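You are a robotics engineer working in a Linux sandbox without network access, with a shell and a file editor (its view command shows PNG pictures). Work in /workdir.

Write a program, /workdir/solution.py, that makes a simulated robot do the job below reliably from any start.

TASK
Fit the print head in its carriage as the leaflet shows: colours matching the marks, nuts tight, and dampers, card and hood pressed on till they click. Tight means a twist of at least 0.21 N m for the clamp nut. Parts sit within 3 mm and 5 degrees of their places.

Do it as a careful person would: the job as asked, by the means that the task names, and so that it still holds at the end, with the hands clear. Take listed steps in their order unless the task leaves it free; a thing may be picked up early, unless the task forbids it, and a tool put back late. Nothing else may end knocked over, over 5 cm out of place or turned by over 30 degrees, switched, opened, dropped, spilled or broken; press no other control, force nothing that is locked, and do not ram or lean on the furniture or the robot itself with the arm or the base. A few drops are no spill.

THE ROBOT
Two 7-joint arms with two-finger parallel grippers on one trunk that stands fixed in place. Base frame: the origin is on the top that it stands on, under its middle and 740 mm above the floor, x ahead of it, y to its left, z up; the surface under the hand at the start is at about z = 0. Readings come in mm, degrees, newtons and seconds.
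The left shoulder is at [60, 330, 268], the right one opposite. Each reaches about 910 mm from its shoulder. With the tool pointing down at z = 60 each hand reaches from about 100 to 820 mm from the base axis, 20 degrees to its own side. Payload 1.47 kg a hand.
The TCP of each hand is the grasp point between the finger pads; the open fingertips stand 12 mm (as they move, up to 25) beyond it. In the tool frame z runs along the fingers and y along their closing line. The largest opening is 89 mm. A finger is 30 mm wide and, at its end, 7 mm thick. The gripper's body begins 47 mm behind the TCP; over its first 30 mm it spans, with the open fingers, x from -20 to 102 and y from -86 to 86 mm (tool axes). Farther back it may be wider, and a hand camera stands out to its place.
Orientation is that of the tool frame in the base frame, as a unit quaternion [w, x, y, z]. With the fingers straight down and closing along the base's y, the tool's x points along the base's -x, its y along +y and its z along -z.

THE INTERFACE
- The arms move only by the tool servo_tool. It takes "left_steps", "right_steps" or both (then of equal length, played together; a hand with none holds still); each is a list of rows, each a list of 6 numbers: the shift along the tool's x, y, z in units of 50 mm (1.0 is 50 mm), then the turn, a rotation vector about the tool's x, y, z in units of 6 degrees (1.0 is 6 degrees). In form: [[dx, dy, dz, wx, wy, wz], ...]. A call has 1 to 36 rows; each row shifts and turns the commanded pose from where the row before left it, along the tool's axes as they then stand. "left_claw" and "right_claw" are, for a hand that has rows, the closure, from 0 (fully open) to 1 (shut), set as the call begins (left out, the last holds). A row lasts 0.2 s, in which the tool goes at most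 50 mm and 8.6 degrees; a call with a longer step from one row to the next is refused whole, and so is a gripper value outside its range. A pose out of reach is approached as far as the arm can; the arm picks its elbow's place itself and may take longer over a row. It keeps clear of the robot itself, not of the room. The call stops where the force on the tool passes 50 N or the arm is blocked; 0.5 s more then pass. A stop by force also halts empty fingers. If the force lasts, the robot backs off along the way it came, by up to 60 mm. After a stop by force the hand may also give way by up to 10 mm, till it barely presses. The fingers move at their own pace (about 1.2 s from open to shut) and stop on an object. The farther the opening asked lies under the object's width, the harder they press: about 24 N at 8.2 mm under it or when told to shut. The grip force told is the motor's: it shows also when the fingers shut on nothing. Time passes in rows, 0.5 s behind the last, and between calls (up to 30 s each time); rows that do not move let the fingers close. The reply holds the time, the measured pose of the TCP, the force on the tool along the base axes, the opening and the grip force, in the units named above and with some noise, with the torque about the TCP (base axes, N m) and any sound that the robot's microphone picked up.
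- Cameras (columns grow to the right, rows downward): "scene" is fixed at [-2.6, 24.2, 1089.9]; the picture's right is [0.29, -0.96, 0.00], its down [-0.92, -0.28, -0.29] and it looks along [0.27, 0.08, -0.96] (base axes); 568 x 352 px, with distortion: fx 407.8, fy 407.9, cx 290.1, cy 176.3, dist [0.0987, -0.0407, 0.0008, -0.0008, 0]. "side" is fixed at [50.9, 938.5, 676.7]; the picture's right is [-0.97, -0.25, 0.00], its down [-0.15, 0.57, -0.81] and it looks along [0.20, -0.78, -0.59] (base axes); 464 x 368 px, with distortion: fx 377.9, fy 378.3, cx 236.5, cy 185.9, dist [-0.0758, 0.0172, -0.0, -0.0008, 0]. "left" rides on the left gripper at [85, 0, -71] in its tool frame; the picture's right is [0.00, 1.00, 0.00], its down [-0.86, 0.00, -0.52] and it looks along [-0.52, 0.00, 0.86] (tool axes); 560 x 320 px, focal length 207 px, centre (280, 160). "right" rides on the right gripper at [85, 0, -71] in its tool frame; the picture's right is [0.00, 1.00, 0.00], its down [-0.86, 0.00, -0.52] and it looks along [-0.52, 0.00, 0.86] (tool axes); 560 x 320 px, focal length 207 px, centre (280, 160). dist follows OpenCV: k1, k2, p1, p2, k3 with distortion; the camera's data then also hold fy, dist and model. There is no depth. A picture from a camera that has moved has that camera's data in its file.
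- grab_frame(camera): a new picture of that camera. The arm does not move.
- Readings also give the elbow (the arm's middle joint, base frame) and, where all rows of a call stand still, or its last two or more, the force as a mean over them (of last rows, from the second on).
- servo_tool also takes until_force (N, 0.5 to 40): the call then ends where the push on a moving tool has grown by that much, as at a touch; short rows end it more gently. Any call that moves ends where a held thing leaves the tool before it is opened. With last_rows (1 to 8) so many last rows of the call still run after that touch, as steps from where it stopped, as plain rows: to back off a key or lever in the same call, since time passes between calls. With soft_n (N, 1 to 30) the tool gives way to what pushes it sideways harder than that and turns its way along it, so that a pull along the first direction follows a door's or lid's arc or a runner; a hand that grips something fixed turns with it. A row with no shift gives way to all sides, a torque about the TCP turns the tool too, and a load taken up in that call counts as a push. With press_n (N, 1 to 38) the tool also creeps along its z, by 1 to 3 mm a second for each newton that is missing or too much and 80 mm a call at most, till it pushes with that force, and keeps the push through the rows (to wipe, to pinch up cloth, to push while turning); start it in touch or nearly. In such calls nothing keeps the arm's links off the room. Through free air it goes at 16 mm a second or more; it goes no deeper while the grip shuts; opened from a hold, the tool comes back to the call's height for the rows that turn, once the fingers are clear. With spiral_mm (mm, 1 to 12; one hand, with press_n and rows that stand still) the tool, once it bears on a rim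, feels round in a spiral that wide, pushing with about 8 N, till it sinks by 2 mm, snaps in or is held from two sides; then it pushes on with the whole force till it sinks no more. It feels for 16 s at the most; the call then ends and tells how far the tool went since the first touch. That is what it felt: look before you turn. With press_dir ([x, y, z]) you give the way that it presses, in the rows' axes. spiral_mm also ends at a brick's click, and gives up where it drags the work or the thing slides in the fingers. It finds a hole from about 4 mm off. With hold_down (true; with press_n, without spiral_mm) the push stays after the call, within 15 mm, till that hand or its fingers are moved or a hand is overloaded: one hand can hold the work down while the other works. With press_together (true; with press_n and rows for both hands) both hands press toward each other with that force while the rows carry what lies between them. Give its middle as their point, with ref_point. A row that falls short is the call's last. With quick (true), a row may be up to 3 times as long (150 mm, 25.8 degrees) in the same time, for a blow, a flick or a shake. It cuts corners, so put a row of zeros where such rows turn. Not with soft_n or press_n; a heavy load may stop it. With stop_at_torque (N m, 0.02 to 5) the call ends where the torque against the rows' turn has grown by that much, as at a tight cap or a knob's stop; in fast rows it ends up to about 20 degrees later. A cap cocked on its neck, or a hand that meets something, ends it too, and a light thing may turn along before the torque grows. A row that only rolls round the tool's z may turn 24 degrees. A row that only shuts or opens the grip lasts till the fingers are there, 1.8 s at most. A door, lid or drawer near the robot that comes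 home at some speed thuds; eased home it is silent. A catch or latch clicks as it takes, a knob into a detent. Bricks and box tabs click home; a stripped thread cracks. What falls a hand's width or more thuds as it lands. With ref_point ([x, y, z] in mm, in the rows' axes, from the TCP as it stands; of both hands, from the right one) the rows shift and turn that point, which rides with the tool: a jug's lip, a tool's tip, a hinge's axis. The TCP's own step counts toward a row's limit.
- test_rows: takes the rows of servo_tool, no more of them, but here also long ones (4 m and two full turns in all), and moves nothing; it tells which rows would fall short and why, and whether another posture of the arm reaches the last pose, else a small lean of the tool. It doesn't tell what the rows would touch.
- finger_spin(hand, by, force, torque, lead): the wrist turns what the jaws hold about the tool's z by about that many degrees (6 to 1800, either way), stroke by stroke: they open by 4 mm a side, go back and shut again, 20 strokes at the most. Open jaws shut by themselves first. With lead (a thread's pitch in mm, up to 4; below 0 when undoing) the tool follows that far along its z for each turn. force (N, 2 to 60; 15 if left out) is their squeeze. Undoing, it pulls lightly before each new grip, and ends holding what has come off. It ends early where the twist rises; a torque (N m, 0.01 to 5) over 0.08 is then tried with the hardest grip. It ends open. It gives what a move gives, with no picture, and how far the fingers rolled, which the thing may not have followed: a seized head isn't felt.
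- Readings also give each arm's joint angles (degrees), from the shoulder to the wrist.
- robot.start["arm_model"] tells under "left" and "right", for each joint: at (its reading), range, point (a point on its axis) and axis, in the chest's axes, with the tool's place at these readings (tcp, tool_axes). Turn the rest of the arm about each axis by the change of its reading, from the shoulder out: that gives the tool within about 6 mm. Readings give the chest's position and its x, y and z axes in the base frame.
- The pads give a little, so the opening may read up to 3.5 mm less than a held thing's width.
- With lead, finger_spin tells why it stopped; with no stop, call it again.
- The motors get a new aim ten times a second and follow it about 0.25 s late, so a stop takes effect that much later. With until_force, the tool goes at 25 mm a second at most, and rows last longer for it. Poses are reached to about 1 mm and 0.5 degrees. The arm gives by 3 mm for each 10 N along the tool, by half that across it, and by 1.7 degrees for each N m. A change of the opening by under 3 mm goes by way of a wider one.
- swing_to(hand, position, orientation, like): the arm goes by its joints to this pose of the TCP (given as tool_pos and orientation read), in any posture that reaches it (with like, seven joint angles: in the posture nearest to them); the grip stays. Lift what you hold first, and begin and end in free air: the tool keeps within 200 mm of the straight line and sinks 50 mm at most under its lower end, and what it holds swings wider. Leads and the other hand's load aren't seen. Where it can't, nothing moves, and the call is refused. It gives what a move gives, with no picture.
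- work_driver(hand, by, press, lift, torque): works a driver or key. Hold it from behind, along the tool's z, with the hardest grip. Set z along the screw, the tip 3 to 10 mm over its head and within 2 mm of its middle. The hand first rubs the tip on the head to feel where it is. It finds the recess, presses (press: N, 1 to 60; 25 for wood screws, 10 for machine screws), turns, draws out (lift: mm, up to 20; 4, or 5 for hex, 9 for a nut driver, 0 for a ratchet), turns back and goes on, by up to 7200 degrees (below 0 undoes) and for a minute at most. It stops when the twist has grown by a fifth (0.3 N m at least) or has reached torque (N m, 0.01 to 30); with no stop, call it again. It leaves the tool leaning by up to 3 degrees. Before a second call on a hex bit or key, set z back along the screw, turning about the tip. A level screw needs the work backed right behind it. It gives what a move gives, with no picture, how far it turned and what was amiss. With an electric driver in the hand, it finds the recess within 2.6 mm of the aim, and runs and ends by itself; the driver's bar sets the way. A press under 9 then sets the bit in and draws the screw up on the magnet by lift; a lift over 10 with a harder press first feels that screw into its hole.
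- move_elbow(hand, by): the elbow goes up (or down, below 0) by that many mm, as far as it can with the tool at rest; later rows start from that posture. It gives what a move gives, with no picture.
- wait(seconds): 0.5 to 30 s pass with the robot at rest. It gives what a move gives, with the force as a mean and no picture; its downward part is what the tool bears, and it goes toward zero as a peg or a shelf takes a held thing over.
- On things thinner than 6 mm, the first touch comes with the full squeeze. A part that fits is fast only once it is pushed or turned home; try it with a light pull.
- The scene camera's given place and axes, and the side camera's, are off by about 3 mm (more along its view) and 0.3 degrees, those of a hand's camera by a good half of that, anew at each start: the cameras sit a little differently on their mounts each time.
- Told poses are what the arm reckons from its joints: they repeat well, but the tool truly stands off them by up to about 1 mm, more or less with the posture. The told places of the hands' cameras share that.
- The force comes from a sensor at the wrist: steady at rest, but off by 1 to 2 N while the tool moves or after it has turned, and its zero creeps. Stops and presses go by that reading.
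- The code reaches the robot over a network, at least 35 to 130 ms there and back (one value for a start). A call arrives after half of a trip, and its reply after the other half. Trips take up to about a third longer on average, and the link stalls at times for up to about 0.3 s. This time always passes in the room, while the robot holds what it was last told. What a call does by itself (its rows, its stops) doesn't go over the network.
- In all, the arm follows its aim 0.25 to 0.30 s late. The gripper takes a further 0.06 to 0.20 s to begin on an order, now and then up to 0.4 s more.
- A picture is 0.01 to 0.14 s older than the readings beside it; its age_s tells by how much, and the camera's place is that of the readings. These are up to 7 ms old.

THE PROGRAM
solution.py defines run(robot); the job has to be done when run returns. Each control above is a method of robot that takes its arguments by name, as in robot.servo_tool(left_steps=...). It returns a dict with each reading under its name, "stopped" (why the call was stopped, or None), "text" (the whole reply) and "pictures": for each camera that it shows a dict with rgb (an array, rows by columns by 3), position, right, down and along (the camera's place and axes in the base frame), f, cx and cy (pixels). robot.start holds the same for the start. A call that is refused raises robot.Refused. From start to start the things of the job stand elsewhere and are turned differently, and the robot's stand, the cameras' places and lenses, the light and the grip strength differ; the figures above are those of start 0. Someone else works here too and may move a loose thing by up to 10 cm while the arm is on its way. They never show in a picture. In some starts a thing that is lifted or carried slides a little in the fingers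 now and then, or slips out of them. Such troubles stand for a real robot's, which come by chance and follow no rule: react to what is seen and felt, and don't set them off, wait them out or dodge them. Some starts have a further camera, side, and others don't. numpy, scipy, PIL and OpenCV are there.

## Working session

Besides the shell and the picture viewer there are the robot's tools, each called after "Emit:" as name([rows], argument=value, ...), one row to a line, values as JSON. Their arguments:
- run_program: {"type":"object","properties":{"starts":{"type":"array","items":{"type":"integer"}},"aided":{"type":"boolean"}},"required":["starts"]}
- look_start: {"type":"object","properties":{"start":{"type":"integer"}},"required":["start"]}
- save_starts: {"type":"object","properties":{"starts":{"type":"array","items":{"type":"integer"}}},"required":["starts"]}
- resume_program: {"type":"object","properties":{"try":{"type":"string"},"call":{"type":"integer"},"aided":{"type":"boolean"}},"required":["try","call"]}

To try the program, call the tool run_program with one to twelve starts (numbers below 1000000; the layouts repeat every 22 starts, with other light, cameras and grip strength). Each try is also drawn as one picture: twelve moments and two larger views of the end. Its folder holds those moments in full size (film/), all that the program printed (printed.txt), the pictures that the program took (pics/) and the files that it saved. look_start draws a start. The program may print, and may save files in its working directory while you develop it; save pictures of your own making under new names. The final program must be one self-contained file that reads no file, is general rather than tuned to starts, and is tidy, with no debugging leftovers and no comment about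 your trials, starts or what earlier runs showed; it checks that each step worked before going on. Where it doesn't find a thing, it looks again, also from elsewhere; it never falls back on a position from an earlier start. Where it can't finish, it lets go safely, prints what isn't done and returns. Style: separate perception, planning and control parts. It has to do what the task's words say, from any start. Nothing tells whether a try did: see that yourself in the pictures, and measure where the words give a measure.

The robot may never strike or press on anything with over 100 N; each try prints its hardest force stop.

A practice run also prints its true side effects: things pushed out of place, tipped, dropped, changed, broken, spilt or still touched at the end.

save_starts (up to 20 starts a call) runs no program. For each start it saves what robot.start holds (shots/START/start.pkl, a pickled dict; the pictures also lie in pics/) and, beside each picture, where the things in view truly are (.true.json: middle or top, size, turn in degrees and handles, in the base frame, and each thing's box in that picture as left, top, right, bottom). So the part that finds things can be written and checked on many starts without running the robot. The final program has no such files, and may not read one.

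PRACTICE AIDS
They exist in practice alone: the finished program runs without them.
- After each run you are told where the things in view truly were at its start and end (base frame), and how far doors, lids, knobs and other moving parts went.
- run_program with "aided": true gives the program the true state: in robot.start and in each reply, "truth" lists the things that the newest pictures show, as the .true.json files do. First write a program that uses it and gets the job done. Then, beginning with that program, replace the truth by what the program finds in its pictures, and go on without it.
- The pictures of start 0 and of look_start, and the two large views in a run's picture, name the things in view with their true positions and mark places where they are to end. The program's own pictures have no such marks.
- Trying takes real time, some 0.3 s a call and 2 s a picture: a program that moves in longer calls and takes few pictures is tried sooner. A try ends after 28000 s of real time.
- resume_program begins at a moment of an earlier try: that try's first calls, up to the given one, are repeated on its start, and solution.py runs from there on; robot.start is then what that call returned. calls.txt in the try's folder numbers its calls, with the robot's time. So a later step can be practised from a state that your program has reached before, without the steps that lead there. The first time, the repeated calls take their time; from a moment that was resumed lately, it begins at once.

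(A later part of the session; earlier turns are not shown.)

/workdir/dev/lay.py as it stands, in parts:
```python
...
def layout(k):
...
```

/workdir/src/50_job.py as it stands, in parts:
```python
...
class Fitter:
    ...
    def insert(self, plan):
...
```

```bash
cd /workdir && cat src/32_plan.py src/40_control.py src/50_job.py
```

```text
Grasp = namedtuple("Grasp", "pose width cost")
Visit = namedtuple("Visit", "tool opening above posture cost")
Taker = namedtuple("Taker", "arm space grasps visit")
Plan = namedtuple("Plan", "cost name arm grasp pick put target")

# The faces by which each kind of part may be held: the axis to close along, and the box between the faces.
HOLDS = {
    "head": [(1, (-66, -22, 0), (66, 22, 24))], "frame": [(1, (-66, -28, 0), (66, 28, 7.5))],
    "nut": [(1, (-6, -14, 4), (6, 14, 20))], "hood": [(1, (-60, -24.5, 0), (60, 24.5, 38))],
    "card": [(1, (-25, -6, 26), (25, 6, 46)), (0, (-25, -6, 0), (25, 6, 46))],
    **{ink: [(axis, (-7, -15, 0), (7, 15, 36)) for axis in (1, 0)] for ink in INKS},
}


@functools.lru_cache(maxsize=None)
def grasps_of(kind):
    """Tool poses in the part's frame, from all round, with a cost for how poorly they hold."""
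    grasps = []
    for (axis, low, high), side, pitch in itertools.product(HOLDS[kind], (-1, 1), range(0, 360, 15)):
        size, closing = np.subtract(high, low), side * np.eye(3)[axis]
        frame = shift(*np.add(low, high) / 2)
        frame[:3, :3] = np.column_stack([np.cross(closing, -Z), closing, -Z]) @ turn(Y * pitch)[:3, :3]
        ticks = [[0] if k == axis else (np.arange(24) / 24 - 23 / 48) * size[k] for k in range(3)]
        across, _, along = (np.array(list(itertools.product(*ticks))) @ frame[:3, :3]).T
        half = np.abs(frame[:3, :3].T) @ size / 2
        for depth, aside in itertools.product(np.arange(min(2 * half[2] - 1.2, 28), 5, -3), (0, 5, -5, 14, -14, 32, -32)):
            under_pad = (np.abs(across - aside) < 15) & (along < depth - half[2])
            area = under_pad.mean() * size.prod() / size[axis]
            if area > 90 and abs(aside) < (1 if kind == "nut" and pitch == 0 else half[0]):
                pose = frame @ shift(aside, 0, depth - half[2] - fingertip(size[axis]))
                grasps.append(Grasp(pose, size[axis], 600 / area + abs(aside) / 12))
    return grasps


def lean_of(tools):
    return np.degrees(np.arccos(np.clip(-tools[..., 2, 2], -1, 1)))


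def clear_of_bench(tools, widths):
    x, y, z, height = tools[:, 2].T
    return (lean_of(tools) < 63) & (height + z * fingertip(widths) - 15 * np.abs(x) - (widths / 2 + 11) * np.abs(y) > 1)


class Planner:
    """Chooses arms, grasps and postures from what is known of the scene."""

    def __init__(self, scene, arms):
        self.scene, self.arms = scene, arms
        self.failures = []

    def other(self, arm):
        return next(each for each in self.arms if each is not arm)

    def space(self, arm, without=None, other_posture=None):
        other = self.other(arm)
        standing = other.linkage.bodies(other.posture if other_posture is None else other_posture, other.opening)
        return Space(arm.linkage, [POLE[0], *self.scene.bodies(without, "leaflet")],
                     [*POLE, *standing, *filter(None, [self.scene.things.get("leaflet")])], self.scene.wall)

    def parking(self, arm, places):
        """A posture that keeps this arm out of the other's way to these places."""
        foot, lanes = self.other(arm).linkage.shoulder[:2], []
        for place in [*places, np.mean(places, axis=0)]:
            way = place[:2] - foot
            lane = Shape([block(norm(way) + 130, 260, 0, 750, "any", x=norm(way) / 2 + 65)])
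            lanes.append(Boxes([Body(lane, flat_pose(*foot, math.degrees(math.atan2(way[1], way[0]))))]))
        space, (x, y, _) = self.space(arm), places[-1] - arm.linkage.shoulder
        heading = math.degrees(math.atan2(y, x))
        postures = [arm.linkage.drawn_up(each, fold, arm.posture[6]) for each in range(-160, 161, 20) for fold in FOLDS[1:3]]

        def worth(posture):
            body = Boxes(arm.linkage.bodies(posture, arm.opening)[2:])
            cramped = np.maximum(TRAVEL_GAPS - space.gaps(posture, arm.opening), 0).sum()
            return np.mean([body.gap(lane, 160) for lane in lanes]) - 12 * effort(posture, arm.posture) - 50 * cramped

        def open_to(posture):
            start = arm.linkage.drawn_up(heading, posture[[1, 3]], posture[6])
            return space.passable(start, posture, arm.opening, None, np.minimum(space.gaps(start, arm.opening), 0) - 3)

        postures.sort(key=worth, reverse=True)
        return next(filter(open_to, postures[:8]), postures[0])

    def work_space(self, arm, places, without=None):
        """The room that this arm will have once the other has made way."""
        return self.space(arm, without, self.parking(self.other(arm), places))

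    def looks(self, arm, point, distance, count, radius=25):
        """Postures from which the arm's camera sees a point from different sides."""
        space, options, chosen = self.space(arm), [], []
        leans = [(0, 0, 0), (0, 20, 0), (0, -25, 0), (25, 0, 0), (-25, 0, 0)]
        for yaw, lean, stretch in itertools.product(range(0, 360, 30), leans, (1, 1.3, 1.7)):
            tool = shift(*point) @ turn(Z * yaw) @ DOWN @ turn(lean) @ shift(*-CAMERA_PLACE - CAMERA_AIM * distance * stretch)
            postures, costs = arm.linkage.postures(tool)
            if len(costs) and costs[0] < 3:
                options.append((costs[0] + norm(lean) / 7 + 9 * stretch + self._doubt(arm, tool), postures[0], tool))
        posture = arm.posture
        while options and len(chosen) < count:
            options.sort(key=lambda option: -option[0] - effort(option[1], posture))
            _, candidate, tool = options.pop()
            eye = apply(tool, CAMERA_PLACE)
            if (space.gaps(candidate, WIDEST) >= TRAVEL_GAPS + 4).all() and space.in_sight(eye, point, radius):
                chosen.append(candidate)
                posture = candidate
                options = [o for o in options if angle_between(apply(o[2], CAMERA_PLACE) - point, eye - point) > 38]
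        return chosen

    def _doubt(self, arm, tool):
        """A cost for tool poses like those that have failed."""
        return sum(6.0 for failed_arm, pose in self.failures if failed_arm is arm
                   and norm(place_of(pose) - place_of(tool)) < 25 and norm(turn_of(inverse(pose) @ tool)) < 12)

    def _visit(self, arm, space, tool, width, way_out, spares):
        """How the hand gets to this tool pose and opens there by one of the spares, or None."""
        gaps = [min(space.hand_gap(tool, width + spare), spare / 2) for spare in spares]
        gap, opening = max(gaps), width + spares[int(np.argmax(gaps))]
        above = shift(*way_out) @ tool
        if gap < -1.5 or min(space.hand_gap(shift(*way_out / 2) @ tool, opening), space.hand_gap(above, opening) - 8) < -1.5:
            return None
        posture, cost = space.posture_for(tool, opening)
        over = None if posture is None else space.posture_for(above, opening, posture)[0]
        if over is None or effort(over, posture) > 0.8:
            return None
        return Visit(tool, opening, above, over, cost + max(5 - gap, 0) ** 2 / 4 + self._doubt(arm, tool))

    def _takers(self, name, pose, spaces, busy):
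        """For each arm in reach: the grasps of a part at this pose, the best first, and their visits on demand."""
        turns = symmetries_of(name)[:6] if kind_of(name) == "nut" else [np.eye(4)]
        grasps = [grasp._replace(pose=each @ grasp.pose) for each in turns for grasp in grasps_of(kind_of(name))]
        poses, widths, costs = (np.array(column) for column in zip(*grasps))
        costs = np.where(clear_of_bench(pose @ poses, widths), costs + lean_of(pose @ poses) / 15, np.inf)
        order = np.argsort(costs)[:np.isfinite(costs).sum()]

        @functools.cache
        def pick(arm, space, index):
            tool = pose @ poses[order[index]]
            return self._visit(arm, space, tool, widths[order[index]], -60 * tool[:3, 2], (16, 8))

        return [Taker(arm, space, Grasp(poses[order], widths[order], costs[order] + (0 if arm is busy else 1.5)),
                      functools.partial(pick, arm, space))
                for arm, space in spaces if norm(place_of(pose) - arm.linkage.shoulder) < 950]

    def _best_plan(self, name, takers, targets, seating, bound):
        """The cheapest way to take a part to one of these poses; for seating, the tool points straight down there."""
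        best = None
        for (arm, space, grasps, visit), target in itertools.product(takers, targets):
            tools = target @ grasps.pose
            costs = grasps.cost + lean_of(tools) / 15
            costs[~clear_of_bench(tools, grasps.width) | seating & (lean_of(tools) > 2)] = np.inf
            for index in np.argsort(costs):
                if costs[index] >= bound:
                    break
                pick, grasp = visit(index), Grasp(*(column[index] for column in grasps))
                if pick and costs[index] + pick.cost < bound:
                    put = self._visit(arm, space, tools[index], grasp.width, Z * 56, (12, 7))
                    cost = put and costs[index] + pick.cost + put.cost + 0.3 * effort(pick.posture, put.posture)
                    if put and seating and kind_of(name) == "nut":
                        cost += max(abs(put.posture[6]) - 80, 0) / 15
                    if put and cost < bound:
                        best, bound = Plan(cost, name, arm, grasp, pick, put, target), cost
        return best

    def _spaces(self, name, busy):
        places = [middle_of(self.scene.things[each]) for each in (name, "carriage")]
        return [(arm, self.work_space(arm, places, name)) for arm in sorted(self.arms, key=lambda arm: arm is not busy)]

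    def _fitting(self, name, pose, spaces, busy, bound):
        targets = [self.scene.seat(name) @ symmetry for symmetry in symmetries_of(name)]
        return self._best_plan(name, self._takers(name, pose, spaces, busy), targets, True, bound)

    def fitting(self, name, busy, bound=np.inf):
        """A plan that takes a part straight to its seat, or None."""
        return self._fitting(name, self.scene.things[name].pose, self._spaces(name, busy), busy, bound)

    def _clearings(self, name, arm):
        """Free places on the bench in easy reach of this arm, the best first."""
        body, others = self.scene.things[name], Boxes([*self.scene.bodies(name), *POLE])
        radius = norm(body.shape.high - body.shape.low) / 2
        disc, options = Shape([rod(2 * radius, 0, 120, "any")]), []
        for place in self.scene.bench_grid(0, radius + 90, 30).reshape(-1, 3):
            reaches = [norm((place - each.linkage.shoulder)[:2]) for each in (arm, self.other(arm))]
            if 260 < reaches[0] < 620 and reaches[1] > 220:
                gap = Boxes([Body(disc, shift(*place))]).gap(others, 70)
                if gap > 8:
                    options.append((norm(place - middle_of(body)) / 200 + abs(reaches[0] - 430) / 150 - gap / 20, place))
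        places = []
        for _, place in sorted(options, key=lambda option: option[0]):
            if all(norm(place - chosen) > 80 for chosen in places):
                places.append(place)
        return places[:3]

    def _settings(self, name, takers, lies):
        """Plans that set a part down in the open in one of these ways, the best first."""
        plans = []
        for taker in takers:
            for (rank, place), lie, yaw in itertools.product(enumerate(self._clearings(name, taker.arm)), lies, range(0, 360, 45)):
                target = flat_pose(*place[:2], yaw) @ resting(SHAPES[kind_of(name)], lie)
                if not any(lie) or angle_between(target[:3, 2], (taker.arm.linkage.shoulder - place) * (1, 1, 0)) < 35:
                    plan = self._best_plan(name, [taker], [target], False, min([p.cost for p in plans] + [40]) + 1.5)
                    plans += [plan._replace(cost=plan.cost + rank / 2)] if plan else []
        return sorted(plans, key=lambda plan: plan.cost)

    def shifting(self, name, busy):
        """A plan that sets a part down upright where it can be fitted from, or None.

        One that cannot be stood up in one go is laid down with its top toward the arm, from where it can.
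        """
        pose = self.scene.things[name].pose
        spaces = self._spaces(name, busy)
        takers = self._takers(name, pose, spaces, busy)
        for plan in self._settings(name, takers, UPRIGHT)[:8]:
            if self._fitting(name, plan.target, spaces, plan.arm, 30):
                return plan
        return next(iter(self._settings(name, takers, ON_SIDE + ON_OTHER_SIDE + ON_END + ON_OTHER_END)), None) if tilt_of(pose) > 30 else None


# ======================================================================================
# Control
# ======================================================================================

class Mishap(Exception):
    """Something did not go as planned; the step may be tried again."""


class Rig:
    """The link to the robot, with its newest readings."""

    def __init__(self, robot):
        self.robot, self.readings, self.start_pictures = robot, dict(robot.start), robot.start["pictures"]
        self.arms = [Arm(self, name) for name in ("left", "right")]

    def call(self, control, **arguments):
        try:
            reply = getattr(self.robot, control)(**arguments)
        except self.robot.Refused as refusal:
            raise Mishap(f"{control} was refused: {refusal}") from None
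        self.readings.update(reply)
        return reply

    def picture(self, camera):
        return self.call("grab_frame", camera=camera)["pictures"][camera]

    def bodies(self):
        return [*POLE, *(body for arm in self.arms for body in arm.linkage.bodies(arm.posture, arm.opening))]


class Arm:
    """One arm's readings and plain moves. `aim` is the tool pose that it was last sent to."""

    def __init__(self, rig, name):
        self.rig, self.name = rig, name
        self.linkage = Linkage(rig.readings["arm_model"][name], rig.readings["chest position"])
        self.aim = self.tool

    def reading(self, what):
        return np.array(self.rig.readings[f"{self.name}_{what}"], float)

    @property
    def tool(self):
        pose = shift(*self.reading("tool_pos"))
        pose[:3, :3] = Rotation.from_quat(np.roll(self.reading("orientation"), -1)).as_matrix()
        return pose

    @property
    def posture(self):
        return self.reading("joint angles")

    @property
    def opening(self):
        return float(np.clip(self.reading("opening"), 0, WIDEST))

    def _rows_to(self, target, step):
        way, rotation = place_of(target) - place_of(self.aim), turn_of(inverse(self.aim) @ target)
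        count = min(36, max(1, math.ceil(norm(way) / step), math.ceil(norm(rotation) / 6)))
        poses = [shift(*way * k / count) @ self.aim @ turn(rotation * k / count) for k in range(count + 1)]
        changes = [inverse(before) @ after for before, after in itertools.pairwise(poses)]
        return [np.r_[place_of(change) / 50, turn_of(change) / 6].tolist() for change in changes]

    def reaches(self, target):
        return "fall short" not in self.rig.call("test_rows", **{f"{self.name}_steps": self._rows_to(target, 20)})["text"]

    def glide(self, target, step=15.0, **options):
        """Goes straight to a tool pose, by so many mm a row."""
        reply = self.rig.call("servo_tool", **{f"{self.name}_steps": self._rows_to(target, step)}, **options)
        arrived = not reply["stopped"] and norm(place_of(self.tool) - place_of(target)) < 3
        self.aim = target if arrived else self.tool
        return reply

    def press(self, force, rows, **options):
        """Pushes along the tool with this force."""
        reply = self.rig.call("servo_tool", **{f"{self.name}_steps": [[0.0] * 6] * rows}, press_n=force, **options)
        self.aim = self.tool
        return reply

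    def open_to(self, opening):
        closure = float(np.clip(1 - opening / WIDEST, 0, 1))
        return self.rig.call("servo_tool", **{f"{self.name}_steps": [[0.0] * 6], f"{self.name}_claw": closure})

    def swing(self, posture, halvings=3):
        """Goes by the joints to a posture, in parts where the tool would stray far from the straight line."""
        start, target = self.posture, self.linkage.tool(posture)
        stray = place_of(self.linkage.tool((start + posture) / 2)) - (place_of(self.tool) + place_of(target)) / 2
        if not halvings or norm(stray) < 120 and stray[2] > -30:
            try:
                reply = self.rig.call(
                    "swing_to", hand=self.name, position=place_of(target).tolist(), like=posture.tolist(),
                    orientation=np.roll(Rotation.from_matrix(target[:3, :3]).as_quat(), 1).tolist())
            except Mishap:
                if not halvings:
                    raise
            else:
                self.aim = self.tool if reply["stopped"] else target
                if reply["stopped"]:
                    raise Mishap(f"a swing was stopped: {reply['stopped']}")
                return
        self.swing((start + posture) / 2, halvings - 1)
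        self.swing(posture, halvings - 1)

    def spin(self, **arguments):
        reply = self.rig.call("finger_spin", hand=self.name, **arguments)
        self.aim = self.tool
        return reply


# ======================================================================================
# The job
# ======================================================================================

NUT_TORQUE, THREAD_PITCH = 0.3, 1.0


class Fitter:
    """Does the job, step by step."""

    def __init__(self, robot):
        self.rig, self.scene = Rig(robot), Scene()
        self.eyes, self.planner = Eyes(self.rig, self.scene), Planner(self.scene, self.rig.arms)
        self.busy = None

    # Getting about

    def travel(self, arm, posture, name=None, load=None):
        way = self.planner.space(arm, name).route(arm.posture, posture, arm.opening, load)
        if way is None:
            raise Mishap("there is no free way")
        for stop in way:
            arm.swing(stop)

    def park(self, arm, places):
        posture = self.planner.parking(arm, places)
        if effort(posture, arm.posture) > 0.15:
            self.travel(arm, posture)

    def engage(self, arm, place):
        """Has the other arm make way for this one to work between a place and the carriage."""
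        self.park(self.planner.other(arm), [place, place_of(self.scene.carriage)])
        self.busy = arm

    def arms_for(self, place):
        def awkwardness(arm):
            reach = norm((place - arm.linkage.shoulder)[:2])
            return max(230 - reach, (reach - 520) / 2, 0) + (0 if arm is self.busy else 25)

        return sorted(self.rig.arms, key=awkwardness)

    def look(self, place, distance, count, arms=None, radius=25):
        """Views of a place from so many sides, by the first arm that can take them."""
        views = []
        for arm in arms or self.arms_for(place):
            self.engage(arm, place)
            for posture in self.planner.looks(arm, place, distance, count - len(views), radius):
                try:
                    self.travel(arm, posture)
                except Mishap:
                    self.planner.failures.append((arm, arm.linkage.tool(posture)))
                    continue
                if arm.opening < WIDEST - 5:
                    arm.open_to(WIDEST)
                views.append(self.eyes.view(arm.name))
            if len(views) == count:
                break
        return views

    # Finding things

    def survey(self):
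        """Finds the workplace, calibrates the cameras on the carriage, and finds the parts."""
        views = [self.eyes.view(*each) for each in self.rig.start_pictures.items()]
        if not self.eyes.find_workplace(views):
            raise Mishap("the carriage is not to be seen")
        middle = middle_of(self.scene.things["carriage"])
        for arm in self.arms_for(middle)[::-1]:
            close = self.look(middle, 250, 4, [arm], 60)
            if close:
                self.eyes.calibrate(close)
            self.park(arm, [middle])
            views += close + [self.eyes.view("scene")]
        for camera in self.eyes.fixed_cameras:
            self.eyes.calibrate([view for view in views if view.camera == camera])
        self.eyes.find_surroundings(views)
        self.eyes.find_missing(views)

    def search(self, name, last):
        """Looks for a thing that is not known: round its last place, then all over the bench."""
        grid = self.scene.bench_grid(0, 230, 260).reshape(-1, 3)
        places = [last, *sorted(grid, key=lambda place: norm(place - last))]
        for place in places:
            self.eyes.find_missing(self.look(place, 330, 2, radius=60) + [self.eyes.view("scene")])
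            if name in self.scene.things:
                return
        self.eyes.phantoms.clear()
        raise Mishap(f"the {name} is not to be found")

    def locate(self, name):
        """Takes a close look at a thing, wherever it now is."""
        place = place_of(self.scene.carriage)
        for _ in range(5):
            if name not in self.scene.things:
                self.search(name, place)
            place = middle_of(self.scene.things[name])
            if self.eyes.review(name, self.look(place, 200, 2)):
                return
            self.eyes.phantoms.append((kind_of(name), place))
        raise Mishap(f"the {name} is not where it seemed")

    # Handling parts

    def take(self, plan):
        """Picks a part up, and gives its pose in the tool frame."""
        arm, name = plan.arm, plan.name
        self.engage(arm, middle_of(self.scene.things[name]))
        arm.open_to(plan.pick.opening)
        self.travel(arm, plan.pick.posture)
        body = self.eyes.follow(name, self.eyes.view(arm.name))
        if body is None:
            raise Mishap(f"the {name} has moved")
        tool = shift(*middle_of(body) - middle_of(self.scene.things[name])) @ plan.pick.tool
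        if not arm.reaches(tool):
            raise Mishap(f"the {name} is out of reach that way")
        arm.glide(tool, until_force=6)
        if norm(place_of(arm.tool) - place_of(tool)) > 3:
            raise Mishap(f"the fingers met something on the way to the {name}")
        arm.open_to(0)
        self.check_hold(plan)
        held = inverse(arm.tool) @ body.pose
        closing = held[:3, :3] @ plan.grasp.pose[:3, 1]
        held = about(apply(held, body.shape.middle), turn_onto(closing, Y)) @ held
        held = shift(y=-apply(held, body.shape.middle)[1]) @ held
        held = self.sight_held(plan, held, self.eyes.view(arm.name))
        arm.glide(shift(z=56) @ arm.aim)
        self.check_hold(plan)
        return held

    def check_hold(self, plan):
        if abs(plan.arm.opening - plan.grasp.width) > 4:
            raise Mishap(f"the {plan.name} is not in the fingers")

    def sight_held(self, plan, held, view):
        tool = plan.arm.tool
        body = self.eyes.in_hand(plan.name, view, Body(SHAPES[kind_of(plan.name)], tool @ held), tool)
        return held if body is None else inverse(tool) @ body.pose

    def bring(self, plan):
        held = self.take(plan)
        self.travel(plan.arm, plan.put.posture, plan.name, Body(SHAPES[kind_of(plan.name)], held))
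        self.check_hold(plan)
        return held

    def let_go(self, plan, held):
        arm = plan.arm
        self.scene.things[plan.name] = Body(SHAPES[kind_of(plan.name)], arm.tool @ held)
        arm.open_to(plan.put.opening)
        arm.glide(arm.aim @ shift(z=-60))

    def set_down(self, plan):
        arm, held = plan.arm, self.bring(plan)
        held = self.sight_held(plan, held, self.eyes.view(arm.name))
        arm.glide(shift(z=12) @ plan.target @ inverse(held))
        arm.glide(shift(z=-4) @ plan.target @ inverse(held), 2, until_force=4)
        self.let_go(plan, held)

    def line_up(self, plan, held):
        """The tool pose that seats the held part, from one view of it and the carriage, and its pose in the tool."""
        arm, view = plan.arm, self.eyes.view(plan.arm.name)
        self.check_hold(plan)
        held = self.sight_held(plan, held, view)
        carriage = self.eyes.carriage_in(view, plan.name, Body(SHAPES[kind_of(plan.name)], arm.tool @ held))
        return carriage @ inverse(self.scene.carriage) @ plan.target @ inverse(held), held

    def insert(self, plan):
        arm, held, entry = plan.arm, self.bring(plan), SEATS[plan.name].entry
        seated, held = self.line_up(plan, held)
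        arm.glide(shift(z=entry + 8) @ seated, until_force=6)
        seated, held = self.line_up(plan, held)
        lag = shift(*(place_of(arm.aim) - place_of(arm.tool))[:2])
        arm.glide(shift(z=entry + 3) @ lag @ seated, 2)
        arm.glide(shift(z=-3) @ lag @ seated, 2, until_force=5)
        if kind_of(plan.name) == "nut":
            for _ in range(4):
                reply = arm.spin(by=1800, force=20, torque=NUT_TORQUE, lead=THREAD_PITCH)
                if reply["strokes"] < 19:
                    break
        elif plan.name not in ("head", "frame"):
            for force in (12, 20, 30):
                reply = arm.press(force, 6)
                if "click" in reply["text"]:
                    break
        self.let_go(plan, held)

    def fit(self, name):
        for _ in range(6):
            try:
                self.locate(name)
                plan = self.planner.fitting(name, self.busy, 18)
                if plan:
                    self.insert(plan)
                    self.scene.fitted.add(name)
                    return
                self.set_down(self.planner.shifting(name, self.busy))
            except Mishap:
                self.busy.glide(shift(z=40) @ self.busy.aim)
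        raise Mishap(name)


def run(robot):
    fitter = Fitter(robot)
    fitter.survey()
    for name in SEATS:
        fitter.fit(name)
```

```bash
cd /workdir && cat dev/lib.py dev/trace.py dev/replay.py dev/t3.py dev/mk.sh; cut -c1-220 runs/007_start3/trace.txt | tail -60
```

```text
import pickle,sys,glob,time,json
import numpy as np
np.set_printoptions(precision=2,suppress=True,linewidth=170)
def load_src(upto='99'):
    for f in sorted(glob.glob('/workdir/src/*.py')):
        if f.split('/')[-1][:2]<=upto: exec(compile(open(f).read(),f,'exec'),globals())
def toolpose(rd,h):
    T=np.eye(4);q=rd[h+'_orientation'];T[:3,:3]=Rotation.from_quat([*q[1:],q[0]]).as_matrix();T[:3,3]=rd[h+'_tool_pos'];return T
def grid(ims,cols,name='/workdir/v/m.png'):
    ims=list(ims); H=max(i.shape[0] for i in ims); W=max(i.shape[1] for i in ims)
    ims=[np.pad(i,((0,H-i.shape[0]),(0,W-i.shape[1]),(0,0))) for i in ims]
    while len(ims)%cols: ims.append(ims[0]*0)
    cv2.imwrite(name,np.vstack([np.hstack(ims[i:i+cols]) for i in range(0,len(ims),cols)]))
def bgr(a): return np.ascontiguousarray(np.clip(a,0,255).astype(np.uint8)[:,:,::-1])
def rectify(v,P,ax,ay,xs,ys,sc,step=20,gain=1):
    """image on the plane through P's origin spanned by local axes ax, ay"""
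    gx,gy=np.meshgrid(np.arange(xs[0],xs[1],1/sc),np.arange(ys[0],ys[1],1/sc))
    pts=apply(P,gx[...,None]*np.array(ax)+gy[...,None]*np.array(ay)); px=v.project(pts)
    im=bgr(255*(v.sample(px)/255)**(1/gain)*v.shows(px)[...,None]); ov=im.copy()
    for x in range(-(-xs[0]//step)*step,xs[1],step):
        cv2.line(ov,(int((x-xs[0])*sc),0),(int((x-xs[0])*sc),9999),(255,0,0),1)
    for y in range(-(-ys[0]//step)*step,ys[1],step):
        cv2.line(ov,(0,int((y-ys[0])*sc)),(9999,int((y-ys[0])*sc)),(255,0,0),1)
    im=cv2.addWeighted(im,.75,ov,.25,0)
    for x in range(-(-xs[0]//step)*step,xs[1],step): cv2.putText(im,str(x),(int((x-xs[0])*sc)-10,10),0,.33,(0,0,255),1)
    for y in range(-(-ys[0]//step)*step,ys[1],step): cv2.putText(im,str(y),(0,int((y-ys[0])*sc)+4),0,.33,(0,0,255),1)
    return im
def start(k): return pickle.load(open(f'/workdir/shots/{k}/start.pkl','rb'))
def overlay(v,bodies,sc=1.5,col=(0,0,255)):
    W,H=int(v.size[0]*sc),int(v.size[1]*sc); gx,gy=np.meshgrid(np.arange(W),np.arange(H))
    own=v.expect(bodies,np.c_[(gx.ravel()+.5)/sc-.5,(gy.ravel()+.5)/sc-.5]).owner.reshape(H,W)
    im=cv2.resize(bgr(v.rgb*.85),(W,H),interpolation=cv2.INTER_CUBIC)
    e=(own!=np.roll(own,1,0))|(own!=np.roll(own,1,1)); im[e]=col; return im
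def linkages(s): return {h:Linkage(s['arm_model'][h],s['chest position']) for h in('left','right')}
TN={'print head':'head','clamp frame':'frame','clamp nut':'nut 1','clamp nut2':'nut 2','driver card':'card','damper hood':'hood','print head leaflet':'leaflet','peg board':'peg board'}
def truth_of(k):
    sys.path.insert(0,'/workdir/dev'); from lay import layout
    return {TN.get(n,n.split()[0]):t for n,t in layout(k%22).items()}
def terr(T,n,b):
    c=[t for m,t in T.items() if kind_of(m)==kind_of(n)]
    if not c: return 0,0,0
    t=min(c,key=lambda t:norm(t['centre']-middle_of(b)))
    dy=0 if kind_of(n)=='nut' or t['tilt']>45 else wrap(yaw_of(b.pose)-t['yaw']+(90 if n in INKS and t['size'][0]>t['size'][1] else 0),360 if n=='head' else 180)
    return norm(t['centre']-middle_of(b)),dy,tilt_of(b.pose)-t['tilt']


# ---- development tracing (not part of the final program) ----
import pickle as _pk, time as _tm, traceback as _tb, io as _io
np.set_printoptions(precision=1,suppress=True,linewidth=200)
_LOG=[]; _DEPTH=[0]; _ECHO=[False]
def _say(*a):
    s=' '*_DEPTH[0]+' '.join(str(x) for x in a); _LOG.append(s)
    if _ECHO[0]: print(s)
def _v(a,n=1): return '('+','.join(f'{x:.{n}f}' for x in np.ravel(a))+')'
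def _f(x):
    if isinstance(x,Finding): return f'{_f(x.body)} L{x.likeness:.2f} S{x.support:.2f} M{merit_of(x):.2f}'
    if isinstance(x,Body): return f'{_v(middle_of(x))}y{yaw_of(x.pose):.1f}t{tilt_of(x.pose):.1f}'
    if isinstance(x,Plan): return f'plan[{x.name} {x.arm.name} c{x.cost:.1f} lean{lean_of(x.pick.tool):.0f}/{lean_of(x.put.tool):.0f} g{_v(place_of(x.grasp.pose))} op{x.pick.opening:.0f}/{x.put.opening:.0f}]'
    if isinstance(x,np.ndarray): return _v(place_of(x))+_v(turn_of(turn(Z*-round(yaw_of(x)/90)*90)@x@(turn(X*180) if x[2,2]<0 else np.eye(4)))) if x.shape==(4,4) else _v(x) if x.size<8 else '~'
    if isinstance(x,Arm): return x.name
    if type(x) is tuple: return ' '.join(_f(e) for e in x)
    return str(x) if x is None or isinstance(x,(str,bool,np.bool_)) else f'{x:.2f}' if isinstance(x,(int,float,np.floating)) else ''
def _wrap(owner,name,enter=False,args=True):
    fn=owner.get(name) if isinstance(owner,dict) else getattr(owner,name,None)
    if fn is None: return
    def w(*a,**k):
        head=name+' '+(' '.join(_f(x) for x in a if isinstance(x,str)) if args else ''); t=_tm.process_time()
        if enter: _say('>',head); _DEPTH[0]+=1
        try: r=fn(*a,**k)
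        except Exception as e:
            if not getattr(e,'_told',0): e._told=1; _say('!!',name,type(e).__name__,e)
            raise
        finally: _DEPTH[0]-=enter
        t=_tm.process_time()-t
        if not enter or r is not None: _say('=',head,_f(r),f'[{t:.0f}s]' if t>2 else '')
        return r
    owner.__setitem__(name,w) if isinstance(owner,dict) else setattr(owner,name,w)
for _n in 'survey search locate take set_down insert fit tighten click_home recover verify press_home final_check'.split(): _wrap(Fitter,_n,True)
for _n in 'line_up sight_held misfit'.split(): _wrap(Fitter,_n)
for _n in 'fitting shifting'.split(): _wrap(Planner,_n)
for _n in 'carriage_in follow misfit'.split(): _wrap(Eyes,_n)
for _n in 'find_anywhere examine judged calibrate'.split(): _wrap(globals(),_n)
class _Rec:
    def __init__(s,robot): s.r=robot; s.start=robot.start; s.Refused=robot.Refused; s.calls=[]
    def __getattr__(s,name):
        def call(**k):
            n=len(s.calls)+1
            try: r=getattr(s.r,name)(**k)
            except s.Refused as e: s.calls.append((name,k,str(e))); _say(f'#{n}',name,'REFUSED',e); raise
            s.calls.append((name,k,r)); h=k.get('hand') or ('left' if 'left_steps' in k else 'right')
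            if name=='grab_frame': _say(f'#{n} pic',k['camera'])
            elif name=='test_rows': 'every row' in r['text'] or _say(f'#{n} test',r['text'][:200])
            else:
                ex=[l for l in r['text'].split('\n') if l and not l.startswith(('left_','right_','chest','clock','left joints','right joints'))]
                o={a:round(b,2) for a,b in k.items() if isinstance(b,(int,float))}
                _say(f"#{n} {name[:5]} {h[0]} {o or ''} t{r['clock']:.0f} p{_v(r[h+'_tool_pos'])} F{_v(r[h+'_ft_force'])} op{r[h+'_opening']}",('q'+_v(r[h+'_joint angles'],0)+(' OFF'+_v(k['like'],0) if np.abs(np.subtract(k['like'],r[h+'_joint angles'])).max()>8 else '')) if name=='swing_to' else '',*ex)
            return r
        return call
_run=run
def run(robot):
    rec=_Rec(robot); t=_tm.time()
    try: _run(rec)
    except BaseException as e:
        _say(_tb.format_exc()); print('EXC',repr(e)[:150])
    print('mishaps',sum('!!' in l for l in _LOG),'real',round(_tm.time()-t),'cpu',round(_tm.process_time()))
    open('trace.txt','w').write('\n'.join(_LOG)+'\n'); _pk.dump((robot.start,rec.calls),open('rec.pkl','wb'))
exec(open('/workdir/dev/lib.py').read()); load_src('99'); exec(open('/workdir/dev/trace.py').read())
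class Stop(Exception): pass
class Play:
    class Refused(Exception): pass
    def __init__(s,st,calls,upto=10**9): s.start=st; s.calls=calls; s.i=0; s.upto=upto
    def __getattr__(s,name):
        def call(**k):
            if s.i>=min(len(s.calls),s.upto) or s.calls[s.i][0]!=name: raise Stop(s.i,name)
            s.i+=1; r=s.calls[s.i-1][2]
            if isinstance(r,str): raise s.Refused(r)
            return r
        return call
exec(open('/workdir/dev/lib.py').read()); load_src('39')
class A: pass
def mock(k):
    s=start(k); T=truth_of(k); sc=Scene(); K=linkages(s); arms=[]
    for h in K: a=A(); a.name=h; a.linkage=K[h]; a.posture=np.array(s[h+'_joint angles']); a.opening=88; arms.append(a)
    ly=T['leaflet']['yaw']
    C=flat_pose(368,-170,-45) if ly>-60 else (flat_pose(290,170,-90) if k in(12,18) else flat_pose(340,220,-90)) if ly>-110 else flat_pose(326,128 if k==11 else 198,-135)
    sc.things['carriage']=Body(SHAPES['carriage'],C); sc.bench=((-630,630),(-380,420))
    for n,t in T.items():
        if n=='leaflet': sc.things[n]=Body(LEAFLET_STAND,flat_pose(*t['centre'][:2],t['yaw'])@shift(y=-91)@turn(X*62)); continue
        sh=SHAPES[kind_of(n)]; lie=(0,0,0); yaw=t['yaw']
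        if t['tilt']>45: lie=(0,90,0) if t['foot_top_z'][1]<27 else (90,0,0)
        elif n in INKS and t['size'][0]>t['size'][1]: yaw+=90
        sc.things[n]=Body(sh,flat_pose(*t['centre'][:2],yaw)@resting(sh,lie))
    return sc,arms
if __name__=='__main__':
  for k in map(int,sys.argv[1:]):
    sc,arms=mock(k); P=Planner(sc,arms); busy=min(arms,key=lambda a:norm(a.linkage.shoulder-place_of(sc.carriage))); out=str(k); t0=time.time()
    def go(a,q,load=None):
        global out
        S=P.space(a,load and n); r=S.route(a.posture,q,a.opening,load)
        if r is None: print("   X",k,n,a.name,a.posture.round(),S.gaps(a.posture,a.opening,load).round(),q.round(),S.gaps(q,a.opening,load).round(),P.other(a).posture[:2].round(),np.min([S.gaps(a.posture+(q-a.posture)*f,a.opening,load) for f in np.linspace(0,1,30)],0).round())
        a.posture=q
        out+='X' if r is None else '' if len(r)==1 else str(len(r))
    def way(a,n): go(P.other(a),P.parking(P.other(a),[middle_of(sc.things[e]) for e in (n,'carriage')]))
    for n in SEATS:
        for i in range(3):
            t=time.time(); p=P.fitting(n,busy,18); d=p is not None
            p=p or P.shifting(n,busy); t=time.time()-t
            if p is None: out+=f' {n}:FAIL'; break
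            busy=a=p.arm; out+=f" {n[:2]}{'' if d else '>'}{a.name[0].upper()}{p.cost:.0f}"+(f'/{lean_of(p.pick.tool):.0f}/{lean_of(p.put.tool):.0f}' if not d else '')+('f' if abs(p.pick.posture[4])>80 else '')+(f'({t:.0f}s)' if t>3 else '')+':'
            way(a,n); a.opening=88; ls=P.looks(a,middle_of(sc.things[n]),200,2); out+='l'*(2-len(ls))
            for q in ls: go(a,q)
            a.opening=p.pick.opening; go(a,p.pick.posture); a.opening=p.grasp.width; out+='.'; go(a,p.put.posture,Body(sc.things[n].shape,inverse(p.grasp.pose)))
            sc.things[n]=Body(sc.things[n].shape,p.target)
            if d: break
    import re; print(re.sub(r' \w\w[LR][1-7]:[2.]*(?= |$)','',out),round(time.time()-t0),flush=True)
cd /workdir; cat src/*.py > /tmp/final.py; cat /tmp/final.py "$@" > solution.py; python3 -m py_compile solution.py && wc -l solution.py
  #76 swing r  t134 p(479.3,-97.1,257.5) F(-0.9,-0.9,0.9) op88.7 q(16,1,6,112,16,68,68)
  #77 swing r  t135 p(245.1,260.7,89.1) F(-1.0,-1.4,0.7) op88.7 q(65,36,1,92,31,54,76)
  #78 pic right
  #79 swing r  t139 p(239.9,285.3,96.9) F(-0.6,-0.9,1.0) op88.7 q(69,40,-4,85,33,57,-13)
  #80 pic right
  = judged  (193.7,290.8,6.2)y-118.9t0.1 L0.89 S0.82 M0.74 
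  = judged  (193.8,290.8,6.4)y-118.9t0.0 L0.89 S0.81 M0.74 
  = examine frame (193.8,290.8,6.4)y-118.9t0.0 L0.89 S0.81 M0.74 
 = fitting frame plan[frame left c14.7 lean0/0 g(-32.0,0.0,22.8) op72/68] 
 > insert 
  > take 
   #81 swing r  t142 p(437.6,-16.1,268.1) F(-0.9,-1.2,1.1) op88.7 q(35,2,-3,109,17,70,-13)
   #82 swing r  t144 p(360.0,-330.1,326.2) F(-1.1,-1.1,1.0) op88.7 q(0,-35,-0,132,-0,83,-12)
   #83 servo l {'left_claw': 0.19} t145 p(21.5,112.1,314.5) F(0.3,0.2,0.7) op72.4 
   #84 swing l  t147 p(141.5,196.3,292.2) F(0.1,0.0,0.2) op72.4 q(59,-68,-0,152,0,96,-76)
   #85 swing l  t150 p(327.3,25.4,352.6) F(-1.6,-0.3,1.1) op72.4 q(60,-47,-21,158,76,27,14)
   #86 swing l  t152 p(399.4,184.6,185.5) F(-0.7,-0.3,0.8) op72.4 q(59,-36,-30,161,114,-6,60)
   #87 swing l  t153 p(208.7,319.2,82.4) F(0.5,0.3,1.1) op72.4 q(56,-25,-38,164,155,-39,102)
   #88 pic left
   = judged  (193.4,289.0,6.4)y-118.9t0.0 L0.94 S0.57 M0.58 
   = follow frame (193.4,289.0,6.4)y-118.9t0.0 
   #89 test left hand would fall short: row 3, 4 (row 3: the arm would meet the robot's body; short by 4.0 mm and 0.0 degrees; no clear posture reaches the last pose from here; it does with the tool turned by [-1
   !! take Mishap the frame is out of reach that way
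 #90 servo l  t155 p(209.1,318.8,123.2) F(0.4,0.5,1.4) op72.4 
 > locate frame
  #91 swing l  t158 p(501.7,483.2,370.2) F(-0.8,0.0,1.6) op72.4 q(-4,-34,-16,146,79,17,101)
  #92 swing l  t160 p(209.2,589.8,326.8) F(0.4,0.1,0.6) op72.4 q(-60,-35,-0,132,-0,83,102)
  #93 swing r  t162 p(423.4,-11.1,252.3) F(-1.3,-0.8,1.3) op88.7 q(32,-3,3,119,18,58,-0)
  #94 swing r  t163 p(231.3,263.8,96.9) F(-0.9,-1.3,1.4) op88.7 q(71,29,-1,106,36,34,12)
  #95 pic right
  #96 swing r  t166 p(223.7,239.1,89.0) F(-0.6,-1.0,1.1) op88.7 q(67,25,3,113,37,31,100)
  #97 pic right
  = judged  (193.2,291.0,5.4)y-119.0t0.2 L0.89 S0.83 M0.74 
  = judged  (193.9,290.5,6.4)y-118.8t0.0 L0.88 S0.78 M0.72 
  = examine frame (193.2,291.0,5.4)y-119.0t0.2 L0.89 S0.83 M0.74 
 = fitting frame None 
 = shifting frame None 
 > set_down 
  !! set_down AttributeError 'NoneType' object has no attribute 'arm'
Traceback (most recent call last):
  File "solution.py", line 1881, in run
    try: _run(rec)
         ~~~~^^^^^
  File "solution.py", line 1823, in run
    fitter.fit(name)
    ~~~~~~~~~~^^^^^^
  File "solution.py", line 1848, in w
    try: r=fn(*a,**k)
           ~~^^^^^^^^
  File "solution.py", line 1813, in fit
    self.set_down(self.planner.shifting(name, self.busy))
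    ~~~~~~~~~~~~~^^^^^^^^^^^^^^^^^^^^^^^^^^^^^^^^^^^^^^^^
  File "solution.py", line 1848, in w
    try: r=fn(*a,**k)
           ~~^^^^^^^^
  File "solution.py", line 1770, in set_down
    arm, held = plan.arm, self.bring(plan)
                ^^^^^^^^
AttributeError: 'NoneType' object has no attribute 'arm'
```

```bash
cd /workdir && grep -n -E "!!|fitting|shifting|test " runs/007_start3/trace.txt | cut -c1-330; cat dev/lay.py; python3 - <<'E'
import sys; sys.path.insert(0,'dev')
from lay import layout
for k in range(22):
    L=layout(k)
    print(k,' '.join(f"{n.split()[0][:3] if 'damper' in n and 'hood' not in n else n.split()[-1][:4]}({t['centre'][0]:.0f},{t['centre'][1]:.0f}{',t%d'%t['tilt'] if t['tilt']>3 else ''})" for n,t in L.items()))
E
```

```text
56: = fitting head plan[head left c3.7 lean0/0 g(0.0,0.0,36.6) op60/56] 
71:   !! take Mishap the head is not in the fingers
89: = fitting head plan[head left c3.7 lean1/0 g(0.0,0.0,36.6) op60/56] 
133: = fitting frame plan[frame left c14.7 lean0/0 g(-32.0,0.0,22.8) op72/68] 
146:   #69 test left hand would fall short: row 4 (row 4: the arm would meet the robot's body; short by 15.0 mm and 0.0 degrees; no clear posture reaches the last pose from here; it does with the tool turned by [7.0,
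147:   !! take Mishap the frame is out of reach that way
163: = fitting frame plan[frame left c14.7 lean0/0 g(-32.0,0.0,22.8) op72/68] 
176:   #89 test left hand would fall short: row 3, 4 (row 3: the arm would meet the robot's body; short by 4.0 mm and 0.0 degrees; no clear posture reaches the last pose from here; it does with the tool turned by [-1
177:   !! take Mishap the frame is out of reach that way
190: = fitting frame None 
191: = shifting frame None 
193:  !! set_down AttributeError 'NoneType' object has no attribute 'arm'
205:    self.set_down(self.planner.shifting(name, self.busy))
import json,glob,pickle,numpy as np
def layout(k):
    T={}
    for s in (k,k+22):
      for f in glob.glob(f'/workdir/shots/{s}/pics/*.true.json'):
        d=json.load(open(f)); d=d if isinstance(d,list) else d.get('things',d)
        for t in d:
            n=t['name']
            if n in T and np.linalg.norm(np.array(T[n]['centre'])-t['centre'])>8: n+='2'
            T[n]=t
    return T
if __name__=='__main__':
    ab={'print head':'H','clamp frame':'F','clamp nut':'n','clamp nut2':'n','driver card':'card','damper hood':'hood','print head leaflet':'L','peg board':'P'}
    for k in range(22):
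        T=layout(k)
        print(k,' '.join(f"{ab.get(n,n[0])}({t['centre'][0]:.0f},{t['centre'][1]:.0f}"+(f",y{t['yaw']:.0f}" if n in('print head leaflet',) else '')+(f",T{t['tilt']:.0f}" if t.get('tilt',0)>2 else '')+')' for n,t in sorted(T.items())))
0 head(212,418) fram(463,281) nut(197,96) nut2(454,-87) bla(252,146) cya(498,-191) mag(444,65) yel(147,260) whi(434,-251) card(470,-19) hood(389,517) leaf(642,111) boar(365,-55)
1 head(134,-159) fram(173,62) nut(684,-495) nut2(271,-216) bla(461,-93) cya(419,-409) mag(533,-419,t90) yel(568,-183) whi(606,-290) card(570,-505) hood(250,-19) leaf(633,-16) boar(571,-363)
2 head(132,-135) fram(181,143) nut(763,-354) nut2(323,-286) bla(515,-286) cya(471,-111) mag(540,-310,t90) yel(563,-295) whi(576,-387,t90) card(549,-171) hood(350,93) leaf(658,-22) boar(530,-429)
3 head(269,504) fram(194,291) nut(473,272) nut2(164,93) bla(227,63) cya(489,193) mag(248,141) yel(283,45) whi(456,39) card(271,-212) hood(498,420) leaf(636,121) boar(365,-55)
4 head(193,406) fram(338,469) nut(277,-181) nut2(439,0) bla(382,80) cya(179,175) mag(194,35) yel(469,202) whi(469,63) card(481,-78) hood(542,428) leaf(629,53) boar(365,-55)
5 head(107,-50) fram(251,42) nut(296,-321) nut2(605,-229) bla(353,-294) cya(516,-164) mag(710,-301) yel(570,-177) whi(365,-418) card(272,-257) hood(183,-236) leaf(676,-56) boar(580,-346)
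6 head(282,357) fram(543,387) nut(396,105) nut2(137,212) bla(270,-150) cya(183,-83) mag(59,-149) yel(211,284) whi(328,20) card(258,-20) hood(653,318) leaf(521,13) boar(148,-14)
7 head(220,384) fram(255,622) nut(213,247) nut2(233,193) bla(230,60) cya(454,378) mag(511,-211) yel(453,95,t90) whi(485,75) card(181,100) hood(468,481) boar(365,-55) leaf(638,96)
8 head(404,511) fram(526,413) nut(191,217) nut2(194,300) bla(159,114) cya(89,17) mag(233,87,t97) yel(174,-143) whi(155,256) card(263,-18) hood(611,269) leaf(472,-55) boar(148,-14)
9 head(156,207) fram(269,473) nut(443,6) nut2(250,184) bla(241,92) cya(450,313) mag(445,-107) yel(182,25) whi(491,242) card(505,-171) hood(512,459) leaf(638,70) boar(365,-55)
10 head(195,382) fram(352,478) nut(504,-84) nut2(184,218) bla(152,89) cya(136,164) mag(162,-128) yel(463,94) whi(483,249) card(476,-163) hood(517,518) boar(365,-55) leaf(658,101)
11 head(365,289) fram(173,217) nut(405,17) nut2(379,-33) bla(217,-117) cya(169,25) mag(351,-82) yel(95,123) whi(108,-2) card(-53,-118) hood(556,198) leaf(502,-133) boar(149,-85)
12 head(115,169) fram(280,484) nut(461,-201) nut2(418,92) bla(296,-296) cya(219,298) mag(112,-156) yel(453,45) whi(180,102) card(246,-114) hood(398,486) leaf(586,150) boar(315,-105)
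13 head(239,389) fram(604,436) nut(493,183) nut2(176,284) bla(315,-4) cya(313,290,t95) mag(130,194) yel(273,52,t85) whi(282,-69) card(41,119) hood(422,510) leaf(544,-9) boar(148,-14)
14 head(469,483) fram(312,428) nut(183,-92) nut2(112,240) bla(315,11) cya(170,145) mag(105,103) yel(115,45) whi(184,251) card(247,257) hood(637,280) leaf(497,-66)
15 head(335,423) fram(484,374) nut(469,108) nut2(176,327) bla(393,59) cya(292,-39) mag(180,113) yel(242,255) whi(15,-117) card(48,-193) hood(689,193) leaf(510,-60) boar(148,-14)
16 head(233,499) fram(392,467) nut(236,-6) nut2(148,141) bla(315,89,t18) cya(166,90) mag(459,50) yel(275,200,t12) whi(467,140) card(460,-85) hood(599,421) leaf(622,86) boar(365,-55)
17 head(332,413) fram(515,365) nut(178,-154) nut2(238,-76) bla(170,271) cya(504,189) mag(189,44) yel(306,305) whi(468,164) card(31,140) hood(610,246) leaf(503,-45)
18 head(269,456) fram(424,201) nut(279,364) nut2(405,15) bla(493,-139) cya(196,256) mag(461,-292) yel(357,-303) whi(176,82) card(211,-288) hood(475,437) leaf(606,115) boar(315,-105)
19 head(294,433) fram(578,390) nut(106,220) nut2(227,306) bla(270,-59) cya(303,19) mag(147,-95) yel(409,97) whi(181,161) card(193,-125) hood(679,170) leaf(469,-74) boar(148,-14)
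20 head(98,-199) fram(191,168) nut(351,-300) nut2(587,-504) bla(529,-123) cya(271,-222) mag(459,-100) yel(765,-304) whi(585,-222) card(299,-400) hood(169,-69) leaf(592,57) boar(580,-346)
21 head(180,-84) fram(138,136) nut(553,-164) nut2(434,-425) bla(273,-333) cya(631,-283) mag(650,-320) yel(486,-114) whi(610,-482) card(511,-371) hood(247,-254) leaf(649,-61) boar(580,-346)
```

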